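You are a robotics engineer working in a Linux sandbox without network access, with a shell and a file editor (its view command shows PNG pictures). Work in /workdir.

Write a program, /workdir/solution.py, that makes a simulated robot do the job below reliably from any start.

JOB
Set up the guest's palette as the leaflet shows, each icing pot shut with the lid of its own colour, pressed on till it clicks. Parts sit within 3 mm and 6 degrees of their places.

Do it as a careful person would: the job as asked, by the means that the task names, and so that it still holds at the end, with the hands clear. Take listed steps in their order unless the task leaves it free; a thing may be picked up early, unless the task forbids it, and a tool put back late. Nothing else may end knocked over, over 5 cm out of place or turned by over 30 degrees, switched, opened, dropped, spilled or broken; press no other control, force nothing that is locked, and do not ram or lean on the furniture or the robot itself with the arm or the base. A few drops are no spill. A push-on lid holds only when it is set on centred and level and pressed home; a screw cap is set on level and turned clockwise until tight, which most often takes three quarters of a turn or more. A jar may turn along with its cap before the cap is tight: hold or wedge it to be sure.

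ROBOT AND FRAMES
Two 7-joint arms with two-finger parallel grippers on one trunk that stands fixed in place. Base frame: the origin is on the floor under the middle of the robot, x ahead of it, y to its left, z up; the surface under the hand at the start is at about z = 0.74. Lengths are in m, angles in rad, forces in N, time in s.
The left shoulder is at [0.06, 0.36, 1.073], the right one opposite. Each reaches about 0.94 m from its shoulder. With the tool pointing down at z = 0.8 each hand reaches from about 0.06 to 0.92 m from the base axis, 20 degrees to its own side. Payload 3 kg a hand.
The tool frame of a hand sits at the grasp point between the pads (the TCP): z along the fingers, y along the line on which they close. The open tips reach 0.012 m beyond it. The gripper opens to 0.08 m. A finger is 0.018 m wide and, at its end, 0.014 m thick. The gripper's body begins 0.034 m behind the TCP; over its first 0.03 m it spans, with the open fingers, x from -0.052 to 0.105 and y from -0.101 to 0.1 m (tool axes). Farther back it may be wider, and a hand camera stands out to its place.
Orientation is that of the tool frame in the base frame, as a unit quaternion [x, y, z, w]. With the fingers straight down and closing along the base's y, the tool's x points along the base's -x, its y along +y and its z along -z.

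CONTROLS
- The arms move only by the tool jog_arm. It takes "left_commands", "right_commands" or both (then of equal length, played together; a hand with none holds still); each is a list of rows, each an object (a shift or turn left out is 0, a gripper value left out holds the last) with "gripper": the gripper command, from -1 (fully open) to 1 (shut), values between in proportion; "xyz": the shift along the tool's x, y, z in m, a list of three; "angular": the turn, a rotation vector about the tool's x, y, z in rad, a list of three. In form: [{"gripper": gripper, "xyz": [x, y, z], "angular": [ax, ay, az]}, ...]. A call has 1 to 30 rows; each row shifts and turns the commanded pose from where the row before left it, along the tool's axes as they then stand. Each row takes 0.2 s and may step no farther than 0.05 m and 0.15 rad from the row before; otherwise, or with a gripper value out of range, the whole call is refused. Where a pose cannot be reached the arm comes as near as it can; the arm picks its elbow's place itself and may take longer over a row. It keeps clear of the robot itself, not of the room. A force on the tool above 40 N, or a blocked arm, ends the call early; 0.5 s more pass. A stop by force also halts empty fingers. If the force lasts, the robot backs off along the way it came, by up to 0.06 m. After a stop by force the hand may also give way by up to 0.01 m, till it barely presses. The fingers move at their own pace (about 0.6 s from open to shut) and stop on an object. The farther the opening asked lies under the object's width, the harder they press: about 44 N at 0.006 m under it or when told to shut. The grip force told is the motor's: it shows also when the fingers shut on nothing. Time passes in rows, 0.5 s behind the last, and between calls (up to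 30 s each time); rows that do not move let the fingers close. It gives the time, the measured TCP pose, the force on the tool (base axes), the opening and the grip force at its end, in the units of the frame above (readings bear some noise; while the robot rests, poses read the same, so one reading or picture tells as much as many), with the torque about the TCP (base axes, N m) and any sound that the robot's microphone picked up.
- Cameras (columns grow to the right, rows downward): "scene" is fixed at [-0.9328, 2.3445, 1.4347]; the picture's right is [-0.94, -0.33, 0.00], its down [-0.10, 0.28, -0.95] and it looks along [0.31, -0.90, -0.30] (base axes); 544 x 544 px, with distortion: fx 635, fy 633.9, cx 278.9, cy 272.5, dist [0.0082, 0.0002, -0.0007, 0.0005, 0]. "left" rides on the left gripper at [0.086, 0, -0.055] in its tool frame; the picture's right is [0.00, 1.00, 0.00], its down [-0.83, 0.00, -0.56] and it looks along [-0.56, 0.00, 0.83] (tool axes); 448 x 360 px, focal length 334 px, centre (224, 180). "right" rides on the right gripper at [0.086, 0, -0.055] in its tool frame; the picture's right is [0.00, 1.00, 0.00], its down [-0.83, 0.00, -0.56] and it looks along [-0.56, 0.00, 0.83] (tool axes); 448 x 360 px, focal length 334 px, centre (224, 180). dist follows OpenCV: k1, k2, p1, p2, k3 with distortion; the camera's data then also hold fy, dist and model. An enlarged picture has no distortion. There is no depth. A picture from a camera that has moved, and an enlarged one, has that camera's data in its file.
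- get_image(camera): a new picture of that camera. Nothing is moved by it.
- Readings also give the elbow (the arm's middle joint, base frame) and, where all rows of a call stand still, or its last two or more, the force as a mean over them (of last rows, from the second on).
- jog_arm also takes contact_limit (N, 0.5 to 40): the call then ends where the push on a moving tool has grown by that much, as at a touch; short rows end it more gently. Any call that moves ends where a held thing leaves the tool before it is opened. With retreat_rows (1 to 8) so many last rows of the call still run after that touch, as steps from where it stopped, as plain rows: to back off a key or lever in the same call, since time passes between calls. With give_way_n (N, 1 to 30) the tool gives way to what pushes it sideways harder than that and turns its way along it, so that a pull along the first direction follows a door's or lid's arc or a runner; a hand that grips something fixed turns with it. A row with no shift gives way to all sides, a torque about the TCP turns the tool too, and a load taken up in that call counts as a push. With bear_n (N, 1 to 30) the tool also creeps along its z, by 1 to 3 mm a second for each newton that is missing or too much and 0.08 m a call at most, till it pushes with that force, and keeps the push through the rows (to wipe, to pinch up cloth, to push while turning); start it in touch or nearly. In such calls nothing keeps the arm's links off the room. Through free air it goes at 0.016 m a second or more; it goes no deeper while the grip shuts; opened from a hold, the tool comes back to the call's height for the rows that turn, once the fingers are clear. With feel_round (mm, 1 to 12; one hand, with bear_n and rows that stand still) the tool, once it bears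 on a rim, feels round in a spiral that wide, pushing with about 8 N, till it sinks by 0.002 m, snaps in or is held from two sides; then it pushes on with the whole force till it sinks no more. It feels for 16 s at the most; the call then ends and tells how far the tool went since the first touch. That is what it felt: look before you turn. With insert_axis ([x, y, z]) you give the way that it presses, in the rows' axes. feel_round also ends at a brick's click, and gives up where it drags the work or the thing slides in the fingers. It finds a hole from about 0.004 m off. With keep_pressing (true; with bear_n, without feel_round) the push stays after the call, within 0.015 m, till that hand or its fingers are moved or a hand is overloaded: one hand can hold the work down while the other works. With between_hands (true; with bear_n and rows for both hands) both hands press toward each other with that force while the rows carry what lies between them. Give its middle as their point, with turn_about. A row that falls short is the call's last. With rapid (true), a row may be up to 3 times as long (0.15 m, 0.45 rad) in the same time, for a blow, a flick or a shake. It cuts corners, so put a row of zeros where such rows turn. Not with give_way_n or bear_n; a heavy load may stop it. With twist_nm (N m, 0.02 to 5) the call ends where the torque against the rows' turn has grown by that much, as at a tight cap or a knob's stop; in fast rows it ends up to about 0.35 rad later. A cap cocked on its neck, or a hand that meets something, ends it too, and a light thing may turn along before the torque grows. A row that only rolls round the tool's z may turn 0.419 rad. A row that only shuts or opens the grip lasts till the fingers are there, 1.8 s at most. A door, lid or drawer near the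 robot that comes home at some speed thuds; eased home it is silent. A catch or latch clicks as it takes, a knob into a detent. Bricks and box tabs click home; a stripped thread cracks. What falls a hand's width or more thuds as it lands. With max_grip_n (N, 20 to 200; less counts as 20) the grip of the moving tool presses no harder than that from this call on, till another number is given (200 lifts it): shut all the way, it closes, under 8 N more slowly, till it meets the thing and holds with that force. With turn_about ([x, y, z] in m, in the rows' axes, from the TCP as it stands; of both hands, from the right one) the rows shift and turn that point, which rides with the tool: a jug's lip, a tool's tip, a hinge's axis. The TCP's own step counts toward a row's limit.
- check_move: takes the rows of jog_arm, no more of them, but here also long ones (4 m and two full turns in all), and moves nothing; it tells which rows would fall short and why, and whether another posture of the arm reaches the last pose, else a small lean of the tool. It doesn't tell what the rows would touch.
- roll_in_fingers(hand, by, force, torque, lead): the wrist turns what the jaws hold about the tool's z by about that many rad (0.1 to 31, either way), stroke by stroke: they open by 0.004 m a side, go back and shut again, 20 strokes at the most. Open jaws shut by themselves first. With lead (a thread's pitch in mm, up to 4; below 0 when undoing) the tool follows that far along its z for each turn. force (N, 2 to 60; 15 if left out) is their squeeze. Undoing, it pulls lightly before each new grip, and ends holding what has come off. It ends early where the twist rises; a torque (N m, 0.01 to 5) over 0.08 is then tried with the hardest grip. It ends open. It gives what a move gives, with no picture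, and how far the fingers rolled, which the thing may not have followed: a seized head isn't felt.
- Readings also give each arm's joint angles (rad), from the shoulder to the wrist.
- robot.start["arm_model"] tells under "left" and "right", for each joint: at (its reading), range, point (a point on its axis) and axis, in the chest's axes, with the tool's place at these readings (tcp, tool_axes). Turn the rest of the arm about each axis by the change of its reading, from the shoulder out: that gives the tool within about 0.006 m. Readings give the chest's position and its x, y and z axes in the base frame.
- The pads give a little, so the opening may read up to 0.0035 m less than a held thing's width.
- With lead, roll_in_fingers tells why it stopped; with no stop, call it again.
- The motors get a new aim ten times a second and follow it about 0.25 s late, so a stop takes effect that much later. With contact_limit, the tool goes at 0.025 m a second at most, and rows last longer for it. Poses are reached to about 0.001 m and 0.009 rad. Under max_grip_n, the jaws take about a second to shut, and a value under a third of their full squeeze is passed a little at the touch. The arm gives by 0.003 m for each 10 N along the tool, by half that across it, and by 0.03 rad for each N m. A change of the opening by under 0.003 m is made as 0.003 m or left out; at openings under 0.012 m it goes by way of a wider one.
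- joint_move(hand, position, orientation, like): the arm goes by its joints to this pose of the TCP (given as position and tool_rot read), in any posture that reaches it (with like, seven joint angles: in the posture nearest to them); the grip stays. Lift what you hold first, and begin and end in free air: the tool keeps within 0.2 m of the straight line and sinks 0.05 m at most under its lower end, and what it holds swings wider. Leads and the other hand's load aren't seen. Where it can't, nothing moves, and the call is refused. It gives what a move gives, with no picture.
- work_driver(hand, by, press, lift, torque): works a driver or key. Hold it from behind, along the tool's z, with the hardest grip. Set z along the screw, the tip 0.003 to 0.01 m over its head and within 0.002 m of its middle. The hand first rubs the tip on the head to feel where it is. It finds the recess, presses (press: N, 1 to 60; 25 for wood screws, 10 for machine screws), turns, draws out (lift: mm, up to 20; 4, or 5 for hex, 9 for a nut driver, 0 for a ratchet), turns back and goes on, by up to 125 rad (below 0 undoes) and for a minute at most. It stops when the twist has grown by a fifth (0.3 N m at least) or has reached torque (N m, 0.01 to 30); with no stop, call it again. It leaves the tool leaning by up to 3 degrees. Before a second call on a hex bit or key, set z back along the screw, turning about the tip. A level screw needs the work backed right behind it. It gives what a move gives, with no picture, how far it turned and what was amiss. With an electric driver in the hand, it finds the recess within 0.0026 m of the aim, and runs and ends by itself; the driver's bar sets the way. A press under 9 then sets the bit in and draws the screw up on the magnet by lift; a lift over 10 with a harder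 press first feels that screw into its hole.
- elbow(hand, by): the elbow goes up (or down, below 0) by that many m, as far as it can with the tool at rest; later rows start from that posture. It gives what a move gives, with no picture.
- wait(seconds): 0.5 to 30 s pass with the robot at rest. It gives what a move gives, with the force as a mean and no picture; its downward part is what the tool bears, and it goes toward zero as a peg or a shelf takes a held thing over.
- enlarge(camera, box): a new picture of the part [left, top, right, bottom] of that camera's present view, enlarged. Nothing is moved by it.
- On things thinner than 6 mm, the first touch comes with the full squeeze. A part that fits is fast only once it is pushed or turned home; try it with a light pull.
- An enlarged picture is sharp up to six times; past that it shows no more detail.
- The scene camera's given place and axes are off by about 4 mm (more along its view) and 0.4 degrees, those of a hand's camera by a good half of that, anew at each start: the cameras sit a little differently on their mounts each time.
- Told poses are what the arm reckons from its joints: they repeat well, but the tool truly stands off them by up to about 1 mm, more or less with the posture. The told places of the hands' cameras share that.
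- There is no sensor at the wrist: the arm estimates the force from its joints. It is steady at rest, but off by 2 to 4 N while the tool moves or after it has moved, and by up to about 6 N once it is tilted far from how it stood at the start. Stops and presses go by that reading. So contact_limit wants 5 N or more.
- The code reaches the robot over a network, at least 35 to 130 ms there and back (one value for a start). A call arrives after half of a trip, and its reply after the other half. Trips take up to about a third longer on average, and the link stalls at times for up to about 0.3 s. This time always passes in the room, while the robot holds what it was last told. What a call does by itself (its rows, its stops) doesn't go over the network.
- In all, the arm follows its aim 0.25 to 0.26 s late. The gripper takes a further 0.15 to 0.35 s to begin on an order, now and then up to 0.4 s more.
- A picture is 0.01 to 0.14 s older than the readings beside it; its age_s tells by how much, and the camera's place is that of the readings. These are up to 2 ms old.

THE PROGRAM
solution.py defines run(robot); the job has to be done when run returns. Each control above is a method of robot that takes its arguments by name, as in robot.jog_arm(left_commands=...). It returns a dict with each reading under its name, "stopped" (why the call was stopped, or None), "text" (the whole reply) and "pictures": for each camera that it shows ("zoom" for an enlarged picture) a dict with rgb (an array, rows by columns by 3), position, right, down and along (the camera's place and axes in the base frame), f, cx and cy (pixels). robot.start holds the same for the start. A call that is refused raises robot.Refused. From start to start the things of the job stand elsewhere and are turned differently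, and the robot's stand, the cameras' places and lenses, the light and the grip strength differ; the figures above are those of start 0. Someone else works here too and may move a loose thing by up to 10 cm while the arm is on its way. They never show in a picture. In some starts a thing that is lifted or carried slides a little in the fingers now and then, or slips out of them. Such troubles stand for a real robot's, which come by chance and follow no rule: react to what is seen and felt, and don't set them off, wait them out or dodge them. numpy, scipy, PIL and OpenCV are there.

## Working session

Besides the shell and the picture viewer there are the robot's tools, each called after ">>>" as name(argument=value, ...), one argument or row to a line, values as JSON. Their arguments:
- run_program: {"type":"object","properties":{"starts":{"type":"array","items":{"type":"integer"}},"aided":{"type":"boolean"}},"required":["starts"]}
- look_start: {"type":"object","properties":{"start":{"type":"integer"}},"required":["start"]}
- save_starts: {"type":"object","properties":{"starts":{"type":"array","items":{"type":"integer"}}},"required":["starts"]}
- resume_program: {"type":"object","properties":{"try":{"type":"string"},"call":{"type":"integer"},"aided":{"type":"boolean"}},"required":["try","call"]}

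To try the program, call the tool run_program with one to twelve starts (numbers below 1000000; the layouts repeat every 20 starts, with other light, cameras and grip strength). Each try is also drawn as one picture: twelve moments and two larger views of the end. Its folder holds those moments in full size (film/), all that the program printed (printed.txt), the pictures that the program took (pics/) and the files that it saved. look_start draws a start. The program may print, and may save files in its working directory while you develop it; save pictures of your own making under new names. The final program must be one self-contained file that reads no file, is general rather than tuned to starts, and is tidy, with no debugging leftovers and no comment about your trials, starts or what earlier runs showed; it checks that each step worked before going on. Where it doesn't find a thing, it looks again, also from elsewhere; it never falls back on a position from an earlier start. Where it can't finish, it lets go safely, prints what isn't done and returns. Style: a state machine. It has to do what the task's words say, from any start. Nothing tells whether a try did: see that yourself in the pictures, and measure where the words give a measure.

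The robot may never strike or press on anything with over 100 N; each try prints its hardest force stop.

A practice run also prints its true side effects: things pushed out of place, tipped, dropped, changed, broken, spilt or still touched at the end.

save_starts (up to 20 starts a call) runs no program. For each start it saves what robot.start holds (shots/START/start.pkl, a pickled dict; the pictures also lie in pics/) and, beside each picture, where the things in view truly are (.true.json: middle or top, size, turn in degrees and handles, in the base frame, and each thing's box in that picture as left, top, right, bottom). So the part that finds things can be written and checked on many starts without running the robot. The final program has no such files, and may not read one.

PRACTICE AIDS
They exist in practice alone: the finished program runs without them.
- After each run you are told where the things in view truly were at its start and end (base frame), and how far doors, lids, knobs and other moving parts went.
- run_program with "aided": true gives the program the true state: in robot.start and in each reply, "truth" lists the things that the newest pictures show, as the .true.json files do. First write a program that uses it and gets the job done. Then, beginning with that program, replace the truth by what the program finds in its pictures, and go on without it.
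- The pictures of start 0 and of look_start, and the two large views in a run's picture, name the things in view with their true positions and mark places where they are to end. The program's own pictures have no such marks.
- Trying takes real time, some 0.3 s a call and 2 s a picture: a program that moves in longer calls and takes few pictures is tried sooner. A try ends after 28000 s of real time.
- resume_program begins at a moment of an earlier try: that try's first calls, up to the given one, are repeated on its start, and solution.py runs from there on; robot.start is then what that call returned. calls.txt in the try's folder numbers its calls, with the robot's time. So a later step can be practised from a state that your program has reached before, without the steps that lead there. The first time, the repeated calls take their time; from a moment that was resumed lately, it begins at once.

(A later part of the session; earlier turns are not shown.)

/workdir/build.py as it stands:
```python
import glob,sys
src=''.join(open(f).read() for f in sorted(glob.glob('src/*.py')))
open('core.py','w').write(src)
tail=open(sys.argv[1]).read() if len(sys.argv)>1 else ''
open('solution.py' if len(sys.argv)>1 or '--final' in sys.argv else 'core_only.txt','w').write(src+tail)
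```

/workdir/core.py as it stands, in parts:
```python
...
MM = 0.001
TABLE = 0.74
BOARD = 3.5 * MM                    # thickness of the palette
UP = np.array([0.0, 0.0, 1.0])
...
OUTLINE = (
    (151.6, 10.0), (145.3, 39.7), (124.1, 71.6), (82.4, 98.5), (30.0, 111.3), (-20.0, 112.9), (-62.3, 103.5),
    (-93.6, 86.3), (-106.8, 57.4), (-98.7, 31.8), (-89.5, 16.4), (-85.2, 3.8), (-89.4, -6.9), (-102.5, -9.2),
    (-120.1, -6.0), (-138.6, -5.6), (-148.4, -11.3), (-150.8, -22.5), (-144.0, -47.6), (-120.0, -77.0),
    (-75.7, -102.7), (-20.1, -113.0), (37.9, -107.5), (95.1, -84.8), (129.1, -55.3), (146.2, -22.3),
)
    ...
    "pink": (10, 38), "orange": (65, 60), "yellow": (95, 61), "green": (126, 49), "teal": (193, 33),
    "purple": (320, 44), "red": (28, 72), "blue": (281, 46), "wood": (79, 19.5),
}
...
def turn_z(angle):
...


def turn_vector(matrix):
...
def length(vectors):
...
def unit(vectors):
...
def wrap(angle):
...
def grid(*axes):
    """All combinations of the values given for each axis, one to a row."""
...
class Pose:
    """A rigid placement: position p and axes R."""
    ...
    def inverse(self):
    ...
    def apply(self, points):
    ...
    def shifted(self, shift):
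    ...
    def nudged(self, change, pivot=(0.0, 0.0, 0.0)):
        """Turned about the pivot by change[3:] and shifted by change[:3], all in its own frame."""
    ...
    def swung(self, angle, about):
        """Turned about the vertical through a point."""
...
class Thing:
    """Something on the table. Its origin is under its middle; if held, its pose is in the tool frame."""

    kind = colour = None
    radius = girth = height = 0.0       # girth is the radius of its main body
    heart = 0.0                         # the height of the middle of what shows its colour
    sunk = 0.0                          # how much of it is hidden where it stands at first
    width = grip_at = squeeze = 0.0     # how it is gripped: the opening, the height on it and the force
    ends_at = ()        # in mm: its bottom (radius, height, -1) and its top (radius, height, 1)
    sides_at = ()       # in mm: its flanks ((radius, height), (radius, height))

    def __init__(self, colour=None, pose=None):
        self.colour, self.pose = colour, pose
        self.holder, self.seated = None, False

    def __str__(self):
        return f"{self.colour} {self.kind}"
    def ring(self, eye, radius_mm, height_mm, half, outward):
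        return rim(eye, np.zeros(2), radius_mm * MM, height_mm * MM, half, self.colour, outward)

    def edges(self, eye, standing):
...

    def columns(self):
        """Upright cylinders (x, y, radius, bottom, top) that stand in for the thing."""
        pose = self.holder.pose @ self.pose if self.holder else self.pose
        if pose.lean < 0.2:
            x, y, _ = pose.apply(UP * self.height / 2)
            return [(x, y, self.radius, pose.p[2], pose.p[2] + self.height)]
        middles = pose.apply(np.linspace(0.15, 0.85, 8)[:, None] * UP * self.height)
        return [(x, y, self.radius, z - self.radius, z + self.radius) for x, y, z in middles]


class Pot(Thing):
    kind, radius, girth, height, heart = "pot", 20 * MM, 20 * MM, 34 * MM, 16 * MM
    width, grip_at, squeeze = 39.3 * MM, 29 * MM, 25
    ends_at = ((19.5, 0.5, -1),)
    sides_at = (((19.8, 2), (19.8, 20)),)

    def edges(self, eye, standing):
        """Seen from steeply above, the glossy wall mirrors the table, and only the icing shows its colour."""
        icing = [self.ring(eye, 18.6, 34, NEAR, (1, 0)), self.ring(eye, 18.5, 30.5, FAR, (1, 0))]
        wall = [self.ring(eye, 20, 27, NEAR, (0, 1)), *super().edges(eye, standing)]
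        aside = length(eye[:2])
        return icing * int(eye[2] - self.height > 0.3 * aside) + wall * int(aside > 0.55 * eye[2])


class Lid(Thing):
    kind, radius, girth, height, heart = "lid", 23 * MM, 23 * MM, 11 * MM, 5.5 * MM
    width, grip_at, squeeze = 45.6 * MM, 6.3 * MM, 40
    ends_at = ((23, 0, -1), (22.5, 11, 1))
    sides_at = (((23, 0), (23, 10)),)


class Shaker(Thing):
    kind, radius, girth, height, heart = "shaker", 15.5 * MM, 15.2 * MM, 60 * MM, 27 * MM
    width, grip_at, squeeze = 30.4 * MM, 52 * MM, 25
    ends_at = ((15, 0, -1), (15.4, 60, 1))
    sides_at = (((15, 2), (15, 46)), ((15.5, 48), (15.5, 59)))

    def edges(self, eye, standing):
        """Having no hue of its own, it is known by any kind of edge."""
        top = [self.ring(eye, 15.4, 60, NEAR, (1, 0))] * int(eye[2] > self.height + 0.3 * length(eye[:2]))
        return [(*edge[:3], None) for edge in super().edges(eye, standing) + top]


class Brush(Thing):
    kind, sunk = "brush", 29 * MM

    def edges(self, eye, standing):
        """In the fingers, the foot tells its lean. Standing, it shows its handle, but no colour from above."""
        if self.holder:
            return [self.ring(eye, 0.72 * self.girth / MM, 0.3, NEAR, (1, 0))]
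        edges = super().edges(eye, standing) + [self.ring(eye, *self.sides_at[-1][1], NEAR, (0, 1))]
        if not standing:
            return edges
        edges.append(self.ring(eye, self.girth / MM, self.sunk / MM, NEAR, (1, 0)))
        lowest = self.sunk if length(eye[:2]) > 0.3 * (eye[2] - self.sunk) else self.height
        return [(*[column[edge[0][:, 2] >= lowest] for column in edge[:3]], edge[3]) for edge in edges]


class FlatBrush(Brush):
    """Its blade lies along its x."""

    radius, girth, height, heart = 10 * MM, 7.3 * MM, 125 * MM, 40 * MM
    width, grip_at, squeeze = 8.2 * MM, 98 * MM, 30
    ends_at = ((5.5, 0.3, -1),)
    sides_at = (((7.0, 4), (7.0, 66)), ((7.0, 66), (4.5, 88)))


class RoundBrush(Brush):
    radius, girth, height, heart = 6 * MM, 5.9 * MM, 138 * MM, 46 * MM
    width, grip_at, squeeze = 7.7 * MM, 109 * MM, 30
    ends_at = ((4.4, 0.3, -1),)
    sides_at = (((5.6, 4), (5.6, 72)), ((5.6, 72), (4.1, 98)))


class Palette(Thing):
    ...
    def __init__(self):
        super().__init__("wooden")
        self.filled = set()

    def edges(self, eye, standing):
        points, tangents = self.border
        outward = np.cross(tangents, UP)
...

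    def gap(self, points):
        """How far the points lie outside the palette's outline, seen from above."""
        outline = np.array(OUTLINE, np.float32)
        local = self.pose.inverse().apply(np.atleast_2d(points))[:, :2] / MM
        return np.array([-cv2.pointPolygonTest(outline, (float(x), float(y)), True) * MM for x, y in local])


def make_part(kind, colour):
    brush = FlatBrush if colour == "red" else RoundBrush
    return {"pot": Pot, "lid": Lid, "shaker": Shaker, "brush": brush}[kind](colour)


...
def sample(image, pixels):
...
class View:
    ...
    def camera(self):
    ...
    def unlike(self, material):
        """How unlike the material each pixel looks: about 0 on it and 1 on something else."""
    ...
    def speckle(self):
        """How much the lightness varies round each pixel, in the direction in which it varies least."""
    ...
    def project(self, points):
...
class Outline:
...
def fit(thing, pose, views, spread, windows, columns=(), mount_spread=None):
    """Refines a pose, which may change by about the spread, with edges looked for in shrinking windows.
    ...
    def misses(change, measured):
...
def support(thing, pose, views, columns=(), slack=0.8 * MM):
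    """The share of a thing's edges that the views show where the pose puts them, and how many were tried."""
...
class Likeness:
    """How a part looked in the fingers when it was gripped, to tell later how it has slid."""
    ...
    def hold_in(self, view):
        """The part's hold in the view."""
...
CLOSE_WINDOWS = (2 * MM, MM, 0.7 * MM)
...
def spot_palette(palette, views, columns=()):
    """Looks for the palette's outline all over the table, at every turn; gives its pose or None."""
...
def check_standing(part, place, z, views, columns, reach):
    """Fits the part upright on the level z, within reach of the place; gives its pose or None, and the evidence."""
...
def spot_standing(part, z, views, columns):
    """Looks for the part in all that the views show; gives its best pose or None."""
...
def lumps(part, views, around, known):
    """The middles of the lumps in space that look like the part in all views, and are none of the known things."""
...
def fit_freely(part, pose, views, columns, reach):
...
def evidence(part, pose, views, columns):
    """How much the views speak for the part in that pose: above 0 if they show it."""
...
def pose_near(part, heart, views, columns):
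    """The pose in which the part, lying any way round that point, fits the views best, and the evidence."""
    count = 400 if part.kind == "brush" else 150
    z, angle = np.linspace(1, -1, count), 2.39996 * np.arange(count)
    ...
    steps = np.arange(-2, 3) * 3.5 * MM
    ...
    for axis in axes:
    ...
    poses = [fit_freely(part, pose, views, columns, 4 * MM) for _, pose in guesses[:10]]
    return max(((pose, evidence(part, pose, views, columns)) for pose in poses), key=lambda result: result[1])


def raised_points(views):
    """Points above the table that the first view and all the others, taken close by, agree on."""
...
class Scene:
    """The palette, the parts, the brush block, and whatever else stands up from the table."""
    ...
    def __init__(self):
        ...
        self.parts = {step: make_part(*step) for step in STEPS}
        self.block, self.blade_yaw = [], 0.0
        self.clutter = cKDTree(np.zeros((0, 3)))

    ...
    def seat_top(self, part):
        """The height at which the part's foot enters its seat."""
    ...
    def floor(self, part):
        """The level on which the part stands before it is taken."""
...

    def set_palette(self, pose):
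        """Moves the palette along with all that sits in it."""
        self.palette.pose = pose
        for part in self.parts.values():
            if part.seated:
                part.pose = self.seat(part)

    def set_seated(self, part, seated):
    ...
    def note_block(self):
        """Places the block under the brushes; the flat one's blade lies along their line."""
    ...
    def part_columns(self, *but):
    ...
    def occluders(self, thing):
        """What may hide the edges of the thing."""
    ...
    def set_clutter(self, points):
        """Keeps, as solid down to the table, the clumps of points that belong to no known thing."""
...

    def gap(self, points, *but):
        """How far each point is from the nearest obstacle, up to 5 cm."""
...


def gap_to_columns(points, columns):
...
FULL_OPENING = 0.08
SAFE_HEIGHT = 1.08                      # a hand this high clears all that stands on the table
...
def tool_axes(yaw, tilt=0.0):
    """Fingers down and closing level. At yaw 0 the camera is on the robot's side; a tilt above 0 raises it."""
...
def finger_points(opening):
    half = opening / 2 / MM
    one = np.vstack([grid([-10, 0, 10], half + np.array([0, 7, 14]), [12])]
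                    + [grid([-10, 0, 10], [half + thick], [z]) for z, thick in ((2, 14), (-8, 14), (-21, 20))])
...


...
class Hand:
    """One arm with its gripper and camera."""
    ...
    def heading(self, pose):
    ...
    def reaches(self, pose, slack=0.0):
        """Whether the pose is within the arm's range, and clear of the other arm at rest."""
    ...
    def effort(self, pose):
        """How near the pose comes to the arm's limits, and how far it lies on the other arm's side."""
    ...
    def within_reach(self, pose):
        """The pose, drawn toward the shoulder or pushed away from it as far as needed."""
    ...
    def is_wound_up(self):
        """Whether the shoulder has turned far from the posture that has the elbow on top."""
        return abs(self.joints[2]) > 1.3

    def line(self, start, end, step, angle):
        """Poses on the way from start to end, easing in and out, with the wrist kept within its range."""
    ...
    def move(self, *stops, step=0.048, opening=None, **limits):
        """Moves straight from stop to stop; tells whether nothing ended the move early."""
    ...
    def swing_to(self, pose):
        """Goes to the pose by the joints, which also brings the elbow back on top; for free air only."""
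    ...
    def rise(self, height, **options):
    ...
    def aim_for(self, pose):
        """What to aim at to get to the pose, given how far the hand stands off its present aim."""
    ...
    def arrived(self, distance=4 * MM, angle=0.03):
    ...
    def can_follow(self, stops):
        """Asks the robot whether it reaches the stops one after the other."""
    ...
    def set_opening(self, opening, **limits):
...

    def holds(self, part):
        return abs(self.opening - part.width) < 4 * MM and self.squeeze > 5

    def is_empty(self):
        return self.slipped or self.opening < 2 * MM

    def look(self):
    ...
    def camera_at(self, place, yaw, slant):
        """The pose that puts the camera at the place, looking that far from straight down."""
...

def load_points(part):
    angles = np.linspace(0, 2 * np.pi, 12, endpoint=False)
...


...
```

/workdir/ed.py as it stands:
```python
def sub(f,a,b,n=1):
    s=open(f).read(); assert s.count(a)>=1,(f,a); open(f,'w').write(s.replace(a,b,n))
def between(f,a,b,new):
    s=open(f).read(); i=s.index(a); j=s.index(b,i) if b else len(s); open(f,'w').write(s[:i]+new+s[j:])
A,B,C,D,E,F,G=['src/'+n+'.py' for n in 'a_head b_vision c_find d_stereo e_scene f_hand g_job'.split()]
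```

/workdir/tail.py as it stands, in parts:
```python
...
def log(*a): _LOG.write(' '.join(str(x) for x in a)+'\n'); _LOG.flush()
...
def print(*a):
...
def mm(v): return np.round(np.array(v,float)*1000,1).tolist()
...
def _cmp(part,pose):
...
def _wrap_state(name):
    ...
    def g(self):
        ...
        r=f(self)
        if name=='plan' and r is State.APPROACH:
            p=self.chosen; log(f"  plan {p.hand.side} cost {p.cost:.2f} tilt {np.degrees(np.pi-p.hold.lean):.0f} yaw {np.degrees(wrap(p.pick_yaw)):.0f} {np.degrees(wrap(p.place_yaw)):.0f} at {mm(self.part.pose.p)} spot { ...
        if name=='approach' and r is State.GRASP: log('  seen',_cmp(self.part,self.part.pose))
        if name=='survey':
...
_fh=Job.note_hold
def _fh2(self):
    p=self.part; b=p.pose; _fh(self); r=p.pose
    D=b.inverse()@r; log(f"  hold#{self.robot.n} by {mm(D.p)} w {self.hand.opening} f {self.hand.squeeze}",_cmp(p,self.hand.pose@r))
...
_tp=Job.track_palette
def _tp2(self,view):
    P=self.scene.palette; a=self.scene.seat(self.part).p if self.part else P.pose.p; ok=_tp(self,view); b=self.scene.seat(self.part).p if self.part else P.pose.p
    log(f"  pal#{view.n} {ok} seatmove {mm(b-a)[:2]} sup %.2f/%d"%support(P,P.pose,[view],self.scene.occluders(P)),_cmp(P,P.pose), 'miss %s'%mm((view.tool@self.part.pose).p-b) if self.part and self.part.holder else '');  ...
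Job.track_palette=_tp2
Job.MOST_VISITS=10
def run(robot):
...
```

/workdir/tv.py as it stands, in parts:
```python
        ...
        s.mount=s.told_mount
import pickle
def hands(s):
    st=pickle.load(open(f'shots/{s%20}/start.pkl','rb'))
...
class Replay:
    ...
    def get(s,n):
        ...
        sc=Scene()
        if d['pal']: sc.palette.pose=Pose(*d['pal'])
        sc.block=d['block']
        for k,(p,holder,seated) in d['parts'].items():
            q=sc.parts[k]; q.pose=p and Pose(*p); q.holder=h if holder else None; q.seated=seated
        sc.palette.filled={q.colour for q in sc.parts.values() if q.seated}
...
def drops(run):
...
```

View /workdir/v/a.png

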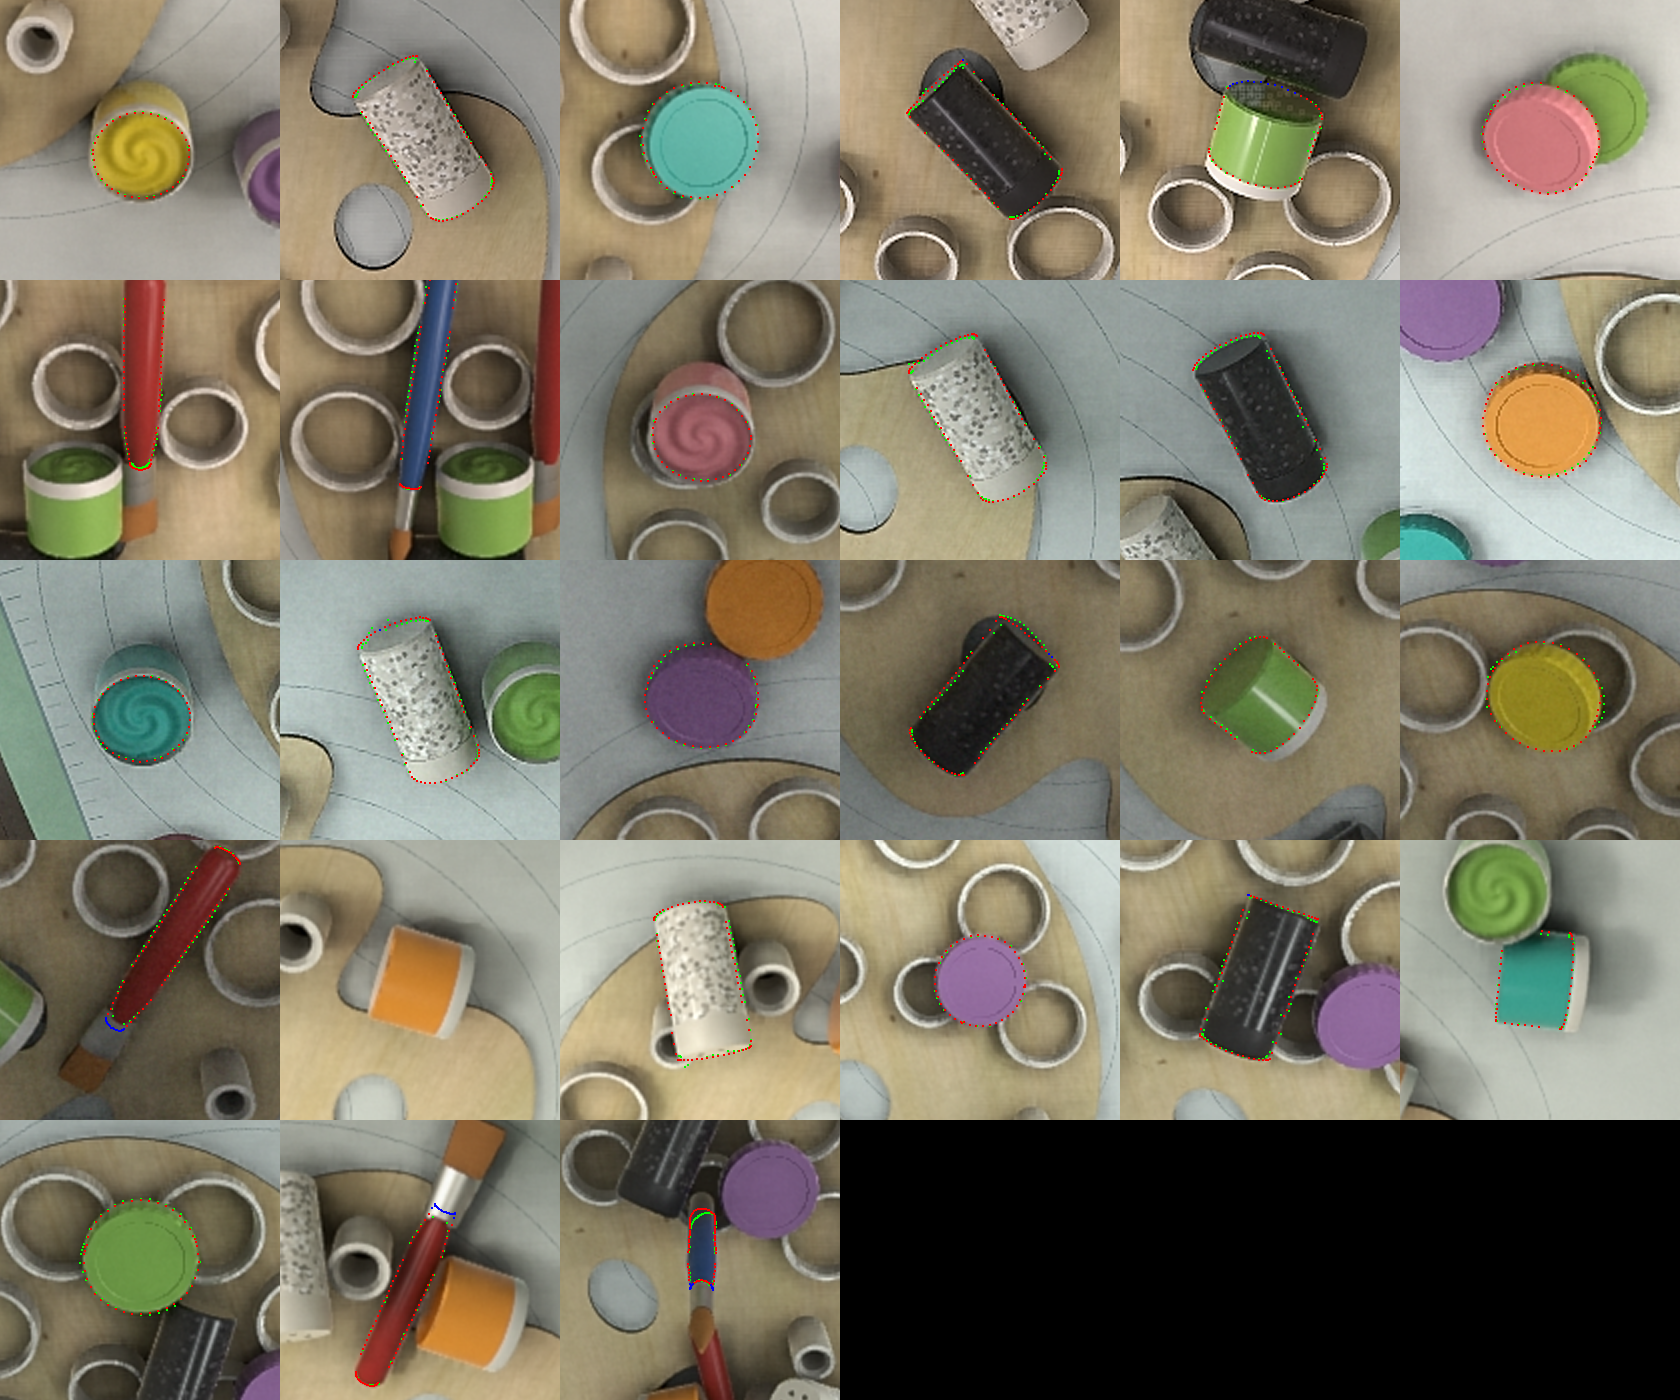

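```bash
cd /workdir; python - <<'E'
from ed import *
# ---------------- shapes
sub(A,'''"blue": (281, 46), "wood": (79, 19.5),''','''"blue": (281, 46), "wood": (79, 19.5), "bristle": (60, 50),''')
sub(B,'''    ends_at = ()        # in mm''','''    other_grips = ()    # in mm: where it may be gripped if it has fallen (height, width)
    steady = 0.0        # it rights itself if it is let go leaning so far
    ends_at = ()        # in mm''')
sub(B,"self.colour, outward)\n","self.colour, outward,\n                   40 if radius_mm > 10 else 20)\n")
sub(B,'''    def columns(self):
        """Upright''','''    def facing(self, pose, view, height):
        """The pixel of the point of its side, at that height, that faces the camera."""
        eye = pose.inverse().apply(view.camera.p)
        return view.project(pose.apply([self.girth * unit(eye * [1, 1, 0]) + UP * height]))

    def is_reversed(self, pose, views):
        """Whether its top is where the pose has its bottom, as far as its edges can't tell."""
        return False

    def reversed(self, pose):
        return pose.nudged(np.array([0, 0, 0, 0, np.pi, 0]), UP * self.heart)

    def points(self):
        """Points all over it, in its own frame."""
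        angles = np.linspace(0, 2 * np.pi, 12, endpoint=False)
        ring = self.girth * np.c_[np.cos(angles), np.sin(angles), np.zeros(12)]
        return np.vstack([ring + UP * z for z in np.linspace(0, self.height, 5)] + [np.zeros((1, 3))])

    def columns(self):
        """Upright''')
sub(B,'''29 * MM, 25
''','''29 * MM, 25
    other_grips, steady = ((22, 39.3), (14, 39.3)), 0.5
''')
sub(B,'''6.3 * MM, 40
''','''6.3 * MM, 40
    other_grips, steady = ((5.5, 45.6),), 0.5
''')
sub(B,'''    sides_at = (((23, 0), (23, 10)),)
''','''    sides_at = (((23, 0), (23, 10)),)

    def is_reversed(self, pose, views):
        return pose.lean > np.pi / 2
''')
sub(B,'''15.2 * MM, 60 * MM, 27 * MM''','''15.2 * MM, 60 * MM, 30 * MM''')
sub(B,'''52 * MM, 25
''','''52 * MM, 25
    other_grips, steady = ((50, 30.4), (36, 29.6), (22, 29.6)), 0.2
''')
sub(B,'''for edge in super().edges(eye, standing) + top]
''','''for edge in super().edges(eye, standing) + top]

    def is_reversed(self, pose, views):
        """Sprinkles show through its body, but not through its cap."""
        if abs(pose.R[2, 2]) > 0.85:
            return pose.lean > np.pi / 2
        foot, cap = (np.median([sample(view.speckle(), self.facing(pose, view, height + shift))
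                                for view in views for shift in (-MM, 0, MM)]) for height in (7 * MM, 53 * MM))
        return cap > foot
''')
sub(B,'''for edge in edges]


class FlatBrush''','''for edge in edges]

    def is_reversed(self, pose, views):
        tufts = [each.apply([UP * (self.height - 11 * MM)]) for each in (pose, self.reversed(pose))]
        here, there = (np.median([sample(view.unlike("bristle"), view.project(tuft)) for view in views])
                       for tuft in tufts)
        return there < here


class FlatBrush''')
sub(B,"125 * MM, 40 * MM","125 * MM, 42 * MM")
sub(B,"138 * MM, 46 * MM","138 * MM, 49 * MM")
sub(B,"((7.0, 66), (4.5, 88)))","((7.0, 66), (4.6, 84)))")
sub(B,'''98 * MM, 30
''','''98 * MM, 30
    other_grips = ((70, 13.6), (58, 13.6), (46, 13.6))
''')
sub(B,'''109 * MM, 30
''','''109 * MM, 30
    other_grips = ((109, 7.7), (74, 11.0), (60, 11.0), (46, 11.0))
''')
between(B,"    def gap(self, points):\n        \"\"\"How far the points lie outside","def make_part",'''    def gap(self, points):
        """How far the points lie outside the palette's outline, seen from above."""
        return sample(self.outside, self.pose.inverse().apply(points)[..., :2] / MM + 250) * MM


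''')
sub(B,'''        self.filled = set()
''','''        self.filled = set()
        free = cv2.fillPoly(np.ones((501, 501), np.uint8), [np.rint(OUTLINE).astype(np.int32) + 250], 0)
        self.outside = cv2.distanceTransform(free, cv2.DIST_L2, 5)
''')
# ---------------- finder
sub(C,'''    return max(((pose, evidence(part, pose, views, columns)) for pose in poses), key=lambda result: result[1])
''','''    pose = max(poses, key=lambda pose: evidence(part, pose, views, columns))
    if part.is_reversed(pose, views):
        pose = fit_freely(part, part.reversed(pose), views, columns, 3 * MM)
    return pose, evidence(part, pose, views, columns)


def identify(part, heart, views, columns, levels):
    """The part's pose from close views, or None. If it may stand upright on one of the levels, it does."""
    pose, weight = pose_near(part, heart, views, columns)
    for z in levels:
        upright = fit(part, Pose([*pose.apply(UP * part.heart)[:2], z]), views, (0.02, 0.02, 0, 0, 0, 0),
                      (4 * MM, *CLOSE_WINDOWS), columns)
        bonus = 0.7 * (pose.lean > 0)
        if evidence(part, upright, views, columns) + bonus > weight and pose.lean < 0.4:
            pose, weight = upright, evidence(part, upright, views, columns)
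    return pose if weight > 2 else None
''')
# ---------------- scene
sub(E,'''    def set_palette(self''','''    def levels(self, part):
        """The levels on which the part may stand."""
        return sorted({TABLE, TABLE + BOARD, self.seat(part).p[2]})

    def stands(self, part):
        """Whether the part stands so that it can be taken in the usual way."""
        return part.pose.lean < 0.1 and (part.kind != "lid" or part.pose.p[2] < TABLE + MM)

    def set_palette(self''')
sub(E,'''    def gap(self, points, *but):''','''    def forget_clutter(self, part):
        """Takes the part out of the clutter, among which it was counted if it wasn't known."""
        points = self.clutter.data
        self.clutter = cKDTree(points[gap_to_columns(points, part.columns()) > 14 * MM])

    def height_over_floor(self, points):
        return points[..., 2] - TABLE - BOARD * (self.palette.gap(points) < 2 * MM)

    def gap(self, points, *but):''')
sub(F,"return abs(self.joints[2]) > 1.3","return max(abs(self.joints[2]), abs(self.joints[4])) > 1.3")
sub(F,'"""Whether the shoulder has turned far from the posture that has the elbow on top."""','"""Whether the upper arm or the forearm has rolled far from the posture that has the elbow on top."""')
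between(F,"    def holds(self","    def is_empty",'''    def holds(self, width):
        return -4 * MM < self.opening - width < 1.2 * MM and self.squeeze > 5

''')
between(F,"def load_points(part)",None,'''SPINS = [Pose(R=turn_z(angle)) for angle in np.radians(np.arange(0, 360, 7.5))]
TILTS = np.radians([0, -12, 12, -22, 24, -30, 36, 50])

# hold: the part's pose in the tool frame; width: the part's, between the pads; opening: the jaws', round it
Grip = collections.namedtuple("Grip", "hold width opening strain")


def clearances(scene, poses, opening, *but, load=()):
    """For each pose of a hand, with the points of its load, how near it comes to an obstacle."""
    body = len(Hand.BODY)
    shape = np.vstack([Hand.BODY, finger_points(opening), np.reshape(load, (-1, 3))])
    points = np.array([pose.apply(shape) for pose in poses]).reshape(len(poses), len(shape), 3)
    gaps = np.minimum(scene.gap(points, *but).min(1), points[:, :body, 2].min(1) - TABLE - BOARD)
    return np.where(scene.height_over_floor(points[:, body:]).min(1) > -0.5 * MM, gaps, -1.0)


def route(scene, hand, end, opening):
    """Stops that lead the hand to the end: straight up, across as low as is clear, and straight down."""
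    start, front, part = hand.aim, scene.palette.pose.p - [0.05, 0.0, 0.0], hand.load
    load = part.pose.apply(part.points()) if part else ()
    for z in np.arange(max(start.p[2], end.p[2]), 1.02, 0.015):
        first, last = Pose([*start.p[:2], z], start.R), Pose([*end.p[:2], z], end.R)
        detour = [Pose([*front[:2], z], pose.R) for pose in (start, end)]
        for stops in ([last], [*detour, last]):
            poses = hand.way(first, stops, 0.02, 0.12)
            if (all(hand.reaches(pose, 9 * MM) for pose in poses)
                    and clearances(scene, [first, *poses], opening, part, load=load).min() > 14 * MM):
                return [first, *stops, end]
    high = max(SAFE_HEIGHT + (part.grip_at if part else 0), start.p[2], end.p[2])
    return [hand.within_reach(Pose([*pose.p[:2], high], pose.R)) for pose in (start, end)] + [end]


def hold_for(tilt, height, depth):
    """The hold of a tool that is tilted so against the part's axis and meets it at that height, so far past the TCP."""
    axes = tool_axes(0, tilt)
    return Pose(UP * height - depth * axes[:, 2], axes).inverse()


def tilt_of(hold):
    return np.arctan2(hold.R[0, 2], -hold.R[2, 2])


def upright_grips(part):
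    """The grips for a part that stands. A lid is taken with the fingertips."""
    opening = part.width + (18 if part.kind == "brush" else 13) * MM
    for tilt in TILTS:
        hold, strain = hold_for(tilt, part.grip_at, 0.0), 7 * abs(tilt)
        if part.kind == "lid":
            height = part.grip_at + 9 * MM * abs(np.sin(tilt)) - 4 * MM * (1 - np.cos(tilt))
            hold, strain = hold_for(tilt, height, 8 * MM), 2 * strain
        yield [Grip(hold, part.width, opening, strain + 0.5 * (tilt != 0))]


def fallen_grips(part):
    """The grips for a part that lies or leans, in groups that differ only in depth and opening."""
    for (height, width), tilt in itertools.product(np.array(part.other_grips) * MM, np.radians(range(-180, 180, 10))):
        if abs(abs(tilt) - part.pose.lean) > 0.9:
            continue
        left_over = max(0, abs(tilt) - part.steady)
        strain = 4 * left_over * (1 if tilt > 0 else 1.5) + 20 * (part.other_grips[0][0] * MM - height)
        holds = [(hold_for(tilt, height, depth * MM), depth) for depth in (2, 6, 8.5)]
        yield [Grip(hold, width, width + margin * MM, strain + 0.03 * depth ** 2 + 0.7 * (11 - margin))
               for hold, depth in holds for margin in (11, 6) if hold.apply(part.points())[:, 2].min() > -31 * MM]


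def stance(part, hold):
    """How the part, held so, is set on the table: leaning as much as spares the tool its tilt, or else lying."""
    tilt = tilt_of(hold)
    lean = np.clip(np.clip(tilt, -0.45, 0.7) - tilt, -part.steady, part.steady)
    if abs(tilt + lean) > 1.45:
        lean = -np.sign(tilt) * np.pi / 2
    return Pose().nudged(np.array([0, 0, 0, 0, lean, 0]), np.array([np.sign(lean) * part.girth, 0, 0]))


def free_spots(scene, part):
    """Places on the mat round the palette with room for the part, the roomiest first."""
    places = scene.mat + grid(np.arange(-0.16, 0.17, 0.04), np.arange(-0.28, 0.29, 0.04), [0])
    room = np.minimum(scene.gap(places + UP * 5 * MM, part), scene.palette.gap(places))
    merit = room - 0.1 * length(places - [0.4, 0.0, TABLE])
    return [Pose(places[i]) for i in np.argsort(-merit) if room[i] > part.radius + 12 * MM][:20]


def rate(scene, hand, part, poses, hold, opening, load=()):
    """The poses in which the hand can hold the part so, each with its cost, the best first."""
    from_part = hold.inverse()
    ways = [(pose, pose @ from_part) for pose in poses]
    ways = [(pose, tool) for pose, tool in ways if abs(tool.R[2, 1]) < 0.27 and tool.R[2, 2] < 0.05
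            and hand.reaches(tool) and hand.reaches(tool.shifted(UP * 0.06))]
    on_its_pot = part.kind == "lid" and length(poses[0].p - scene.seat(part).p) < 15 * MM
    but = [part, scene.parts["pot", part.colour]] if on_its_pot else [part]
    gaps = clearances(scene, [tool for _, tool in ways], opening, *but, load=load)
    rated = [(0.03 * max(0, 15 - gap / MM) ** 2 + hand.effort(tool), pose)
             for (pose, tool), gap in zip(ways, gaps) if gap > 2 * MM]
    return sorted(rated, key=lambda way: way[0])


def spun(part, pose, freely):
    """The poses that look the same as this one."""
    return [pose @ spin for spin in SPINS[::24 if isinstance(part, FlatBrush) and not freely else 1]]


def release_for(part, width):
    return width + (13 if part.kind == "brush" else 7) * MM


def places_for(scene, hand, part, hold, width, aside):
    """How the hand can set the part down: in its seat or, to take it anew, aside. A brush only stands in its seat."""
    opening = release_for(part, width)
    if part.kind == "brush" or not aside:
        return rate(scene, hand, part, spun(part, scene.seat(part), aside), hold, opening)
    leaning = stance(part, hold)
    poses = [spot @ spin @ leaning for spot in free_spots(scene, part) for spin in SPINS[::3]]
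    places = rate(scene, hand, part, poses, hold, opening, hold.apply(part.points())) if poses else []
    places = [(cost + 6 * length(pose.p - [0.4, 0.0, TABLE]) + 8 * (pose.lean > 1), pose) for cost, pose in places]
    return sorted(places, key=lambda place: place[0])


class Plan:
    """Which hand takes a part with which grip, and the part's poses where it is picked up and set down."""

    def __init__(self, cost, hand, grip, pick, place, aside):
        self.cost, self.hand, self.grip, self.pick, self.place, self.aside = cost, hand, grip, pick, place, aside


def picks_for(scene, hand, part, grips):
    """The best of the grips, and the poses in which it can take the part, with their costs."""
    stands = scene.stands(part)
    poses = spun(part, upright(part, part.pose) if stands else part.pose, not stands)
    options = [(grip, rate(scene, hand, part, poses, grip.hold, grip.opening)) for grip in grips]
    for grip, picks in options:
        picks[:] = [(cost + grip.strain + 5 * (not stands) * (np.pi - (pose @ grip.hold.inverse()).lean), pose)
                    for cost, pose in picks]
        picks.sort(key=lambda pick: pick[0])
    return min([option for option in options if option[1]], key=lambda option: option[1][0][0], default=None)


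def upright(part, pose):
    """The upright pose that is gripped at the same point."""
    return Pose(pose.apply(UP * part.grip_at) - UP * part.grip_at, turn_z(pose.yaw))


def plans_for(scene, hand, part, aside):
    """A few ways for the hand to bring the part to its seat, or aside."""
    groups = upright_grips(part) if scene.stands(part) else fallen_grips(part)
    options = filter(None, (picks_for(scene, hand, part, grips) for grips in groups))
    bias = 0.6 * (length(hand.pose.p - hand.rest.p) < 0.02) + 3 * hand.failures[part]
    plans = []
    for grip, picks in sorted(options, key=lambda option: option[1][0][0]):
        if sum(plan.cost < picks[0][0] + bias for plan in plans) >= 3 or len(plans) >= 15:
            break
        places = places_for(scene, hand, part, grip.hold, grip.width, aside)[:48]
        pairs = [(pick_cost + place_cost + 0.15 * abs(wrap(pick.yaw - place.yaw)), pick, place)
                 for (pick_cost, pick), (place_cost, place) in itertools.product(picks, places)]
        pairs.sort(key=lambda pair: pair[0])
        plans += [Plan(cost + bias, hand, grip, pick, place, aside) for cost, pick, place in pairs[:120:40]]
    return plans


''')
sub(F,"[-10, 0, 10], half + np.array([0, 7, 14]), [12])","[-10, 0, 10], half + np.array([0, 7, 14]), [13])")
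sub(E,'''        self.block, self.blade_yaw = [], 0.0
''','''        self.mat = None                 # the middle of the mat, where the palette stands at first
        self.block, self.blade_yaw = [], 0.0
''')
sub(E,'''        self.palette.pose = pose
''','''        self.palette.pose = pose
        if self.mat is None:
            self.mat = pose.p
''')
E
cat > src/g_job.py <<'E'
# ---------------------------------------------------------------- the job

class State(enum.Enum):
    FIND_PALETTE = enum.auto()
    SURVEY = enum.auto()
    NEXT_PART = enum.auto()
    SEARCH = enum.auto()
    PLAN = enum.auto()
    APPROACH = enum.auto()
    GRASP = enum.auto()
    CARRY = enum.auto()
    FOLLOW_PALETTE = enum.auto()
    AIM = enum.auto()
    INSERT = enum.auto()
    PRESS = enum.auto()
    MISSED = enum.auto()
    RELEASE = enum.auto()
    VERIFY = enum.auto()
    LOST = enum.auto()
    FINAL_CHECK = enum.auto()
    GIVE_UP = enum.auto()
    WITHDRAW = enum.auto()
    END = enum.auto()


class Stuck(Exception):
    """The robot can't go on."""


class Job:
    """The state machine. Each state is the method of its name, and returns the next state."""

    MOST_VISITS = 24        # of one state, for one part
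    HOVER = 60 * MM
    TOUCH = 7
    # Offsets in mm to aim at after each miss, first along the camera's view, in which it judges worst.
    PROBES = ((0, 0), (2, 0), (-2, 0), (0, 2), (0, -2), (4, 0), (-4, 0), (3, 3), (-3, -3), (3, -3), (-3, 3))
    # Where to look for a part that isn't near its last place, from the middle of the mat.
    STATIONS = ((0, 0), (0, 0.3), (0, -0.3), (-0.18, 0.15), (-0.18, -0.15), (0.2, 0.25), (0.2, -0.25), (0, 0.55), (0, -0.55))

    def __init__(self, robot):
        self.robot = robot
        self.hands = [Hand(robot, "left"), Hand(robot, "right")]
        self.scene = Scene()
        self.hand, self.part, self.chosen = self.hands[0], None, None
        self.target = self.likeness = None
        self.misses = collections.Counter()
        self.visits = collections.Counter()
        self.fitted = set()         # the parts that went home in the fingers: lids with a click, brushes turned right

    def run(self):
        state = State.FIND_PALETTE
        while state is not State.END:
            self.visits[state, self.part] += 1
            if self.visits[state, self.part] > self.MOST_VISITS:
                print(f"Too many tries at {state.name} for the {self.part}.")
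                state = State.GIVE_UP
            try:
                state = getattr(self, state.name.lower())()
            except (Stuck, self.robot.Refused) as trouble:
                print(trouble)
                state = State.END if state in (State.GIVE_UP, State.WITHDRAW) else State.GIVE_UP
        missing = [str(part) for part in self.scene.parts.values() if not part.seated]
        print("Not done: " + ", ".join(missing) + "." if missing else "The palette is set up.")

    # ------------------------------------------------------------ moving about

    def fly(self, hand, pose):
        """Goes to the pose by way of the safe height."""
        up, over = (hand.within_reach(Pose([*each.p[:2], max(each.p[2], SAFE_HEIGHT)], each.R))
                    for each in (hand.aim, pose))
        opening = None if hand.load else FULL_OPENING
        if length(over.p - up.p) < 0.1 and abs(hand.twist(over) - hand.twist(up)) < 1 and not hand.is_wound_up():
            return hand.move(up, over, pose, opening=opening)
        hand.move(up, opening=opening)
        if hand.pose.p[2] < SAFE_HEIGHT - 0.05 or not hand.swing_to(over):
            return False
        return length(pose.p - over.p) < MM or hand.move(pose)

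    def travel(self, pose, opening=None):
        """Goes to the pose on a low way round what is known to stand on the table."""
        hand = self.hand
        return hand.move(*route(self.scene, hand, pose, opening or hand.opening), opening=opening) and hand.arrived()

    def use(self, hand):
        """Makes this hand the working one, and puts the other out of its way."""
        self.hand = hand
        for other in self.hands:
            if other is not hand and length(other.pose.p - other.rest.p) > 0.02:
                if not any(self.fly(other, other.rest) for _ in range(3)):
                    raise Stuck(f"The {other.side} arm can't get out of the way.")

    def look_from(self, hand, places, slant):
        """Views from high camera places, as far as the hand reaches them."""
        views = []
        for place in places:
            self.fly(hand, hand.within_reach(hand.camera_at(np.array([*place, SAFE_HEIGHT + 0.1]), 0.0, slant)))
            views.append(hand.look())
        return views

    def look_round(self, place, distance):
        """Views of a place from three sides, by the hand that is better placed for it."""
        self.use(min(self.hands, key=lambda hand: abs(length((hand.shoulder - place)[:2]) - 0.48)
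                     - 0.08 * (hand is self.hand)))
        hand, views, slant = self.hand, [], 0.45
        for twist in np.array([1.7, 0.0, -1.7]) * (1 if hand.twist(hand.aim) > 0 else -1):
            yaw = hand.heading(Pose(place)) + twist - hand.sign * np.pi / 4
            back = turn_z(yaw) @ [-np.sin(slant), 0.0, np.cos(slant)]
            pose = hand.within_reach(hand.camera_at(place + distance * back, yaw, slant))
            while clearances(self.scene, [pose], FULL_OPENING)[0] < 25 * MM:
                pose = hand.within_reach(pose.shifted(UP * 0.02))
            if pose.p[2] > 1.02 or hand.is_wound_up() or not self.travel(pose, FULL_OPENING):
                self.fly(hand, pose)
            views.append(hand.look())
        return views

    # ------------------------------------------------------------ getting to know the table

    def find_palette(self):
        views = []
        for y, x in itertools.product((0.05, -0.2, 0.35, -0.5), (0.5, 0.7)):
            self.use(self.hands[0 if y > 0 else 1])
            views += self.look_from(self.hand, [(x, y)], 0.1)
            pose = spot_palette(self.scene.palette, views)
            if pose:
                self.scene.set_palette(pose)
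                return State.SURVEY
        raise Stuck("The palette is nowhere to be seen.")

    def survey(self):
        """Calibrates both cameras on the palette, and finds the parts and the obstacles."""
        scene, overview, points = self.scene, [], []
        stereo = np.array([(0, 0), (0.045, 0), (-0.02, 0.04), (-0.025, -0.035)])
        for hand in self.hands:
            self.use(hand)
            middle, side = scene.palette.pose.p[:2], np.array([1, hand.sign])
            near = self.look_from(hand, middle + side * [(-0.1, 0.1), (-0.07, 0.24)], 0.1)
            stations = [((0.06, 0.17), 0.55)] + [((-0.08, 0.38), 0.4)] * (hand.side == "right")
            groups = [self.look_from(hand, middle + side * place + stereo, slant) for place, slant in stations]
            if not self.calibrate(hand, near):
                return State.FIND_PALETTE
            overview += near + [view for group in groups for view in group[1:3]]
            points += [raised_points(group) for group in groups]
        for part in scene.parts.values():
            part.pose = spot_standing(part, scene.floor(part), overview, [])
        scene.note_block()
        scene.set_clutter(np.vstack(points))
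        return State.NEXT_PART

    def calibrate(self, hand, far_views):
        """Finds how the camera sits on the hand, from views of the palette at several yaws."""
        palette, views = self.scene.palette, []
        station = np.array([*palette.pose.p[:2], 0.905])
        station += 0.03 * unit((hand.shoulder - station) * [1, 1, 0])
        for twist in (1.9, 0.65, -0.65, -1.9):
            yaw = hand.heading(Pose(station)) + hand.sign * (twist - np.pi / 4)
            pose = hand.within_reach(Pose(station, tool_axes(yaw, 0.15)))
            if hand.move(pose) if views else self.fly(hand, pose):
                views.append(hand.look())
        hand.mount, views = hand.told_mount, views + far_views
        pose = fit(palette, palette.pose, views, (0.02, 0.02, 0, 0, 0, 0.1), np.array([7, 4, 2, 1, 1]) * MM,
                   self.scene.occluders(palette), mount_spread=[3 * MM] * 3 + [0.005] * 3)
        self.scene.set_palette(pose)
        return all(support(palette, pose, [view], slack=1.5 * MM)[0] > 0.5 for view in views[:5])

    def track_palette(self, *views):
        """Refits the palette near its known pose; tells whether it is there."""
        palette, columns = self.scene.palette, self.scene.occluders(self.scene.palette)
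        steps = np.arange(-6, 7, 1.5) * MM
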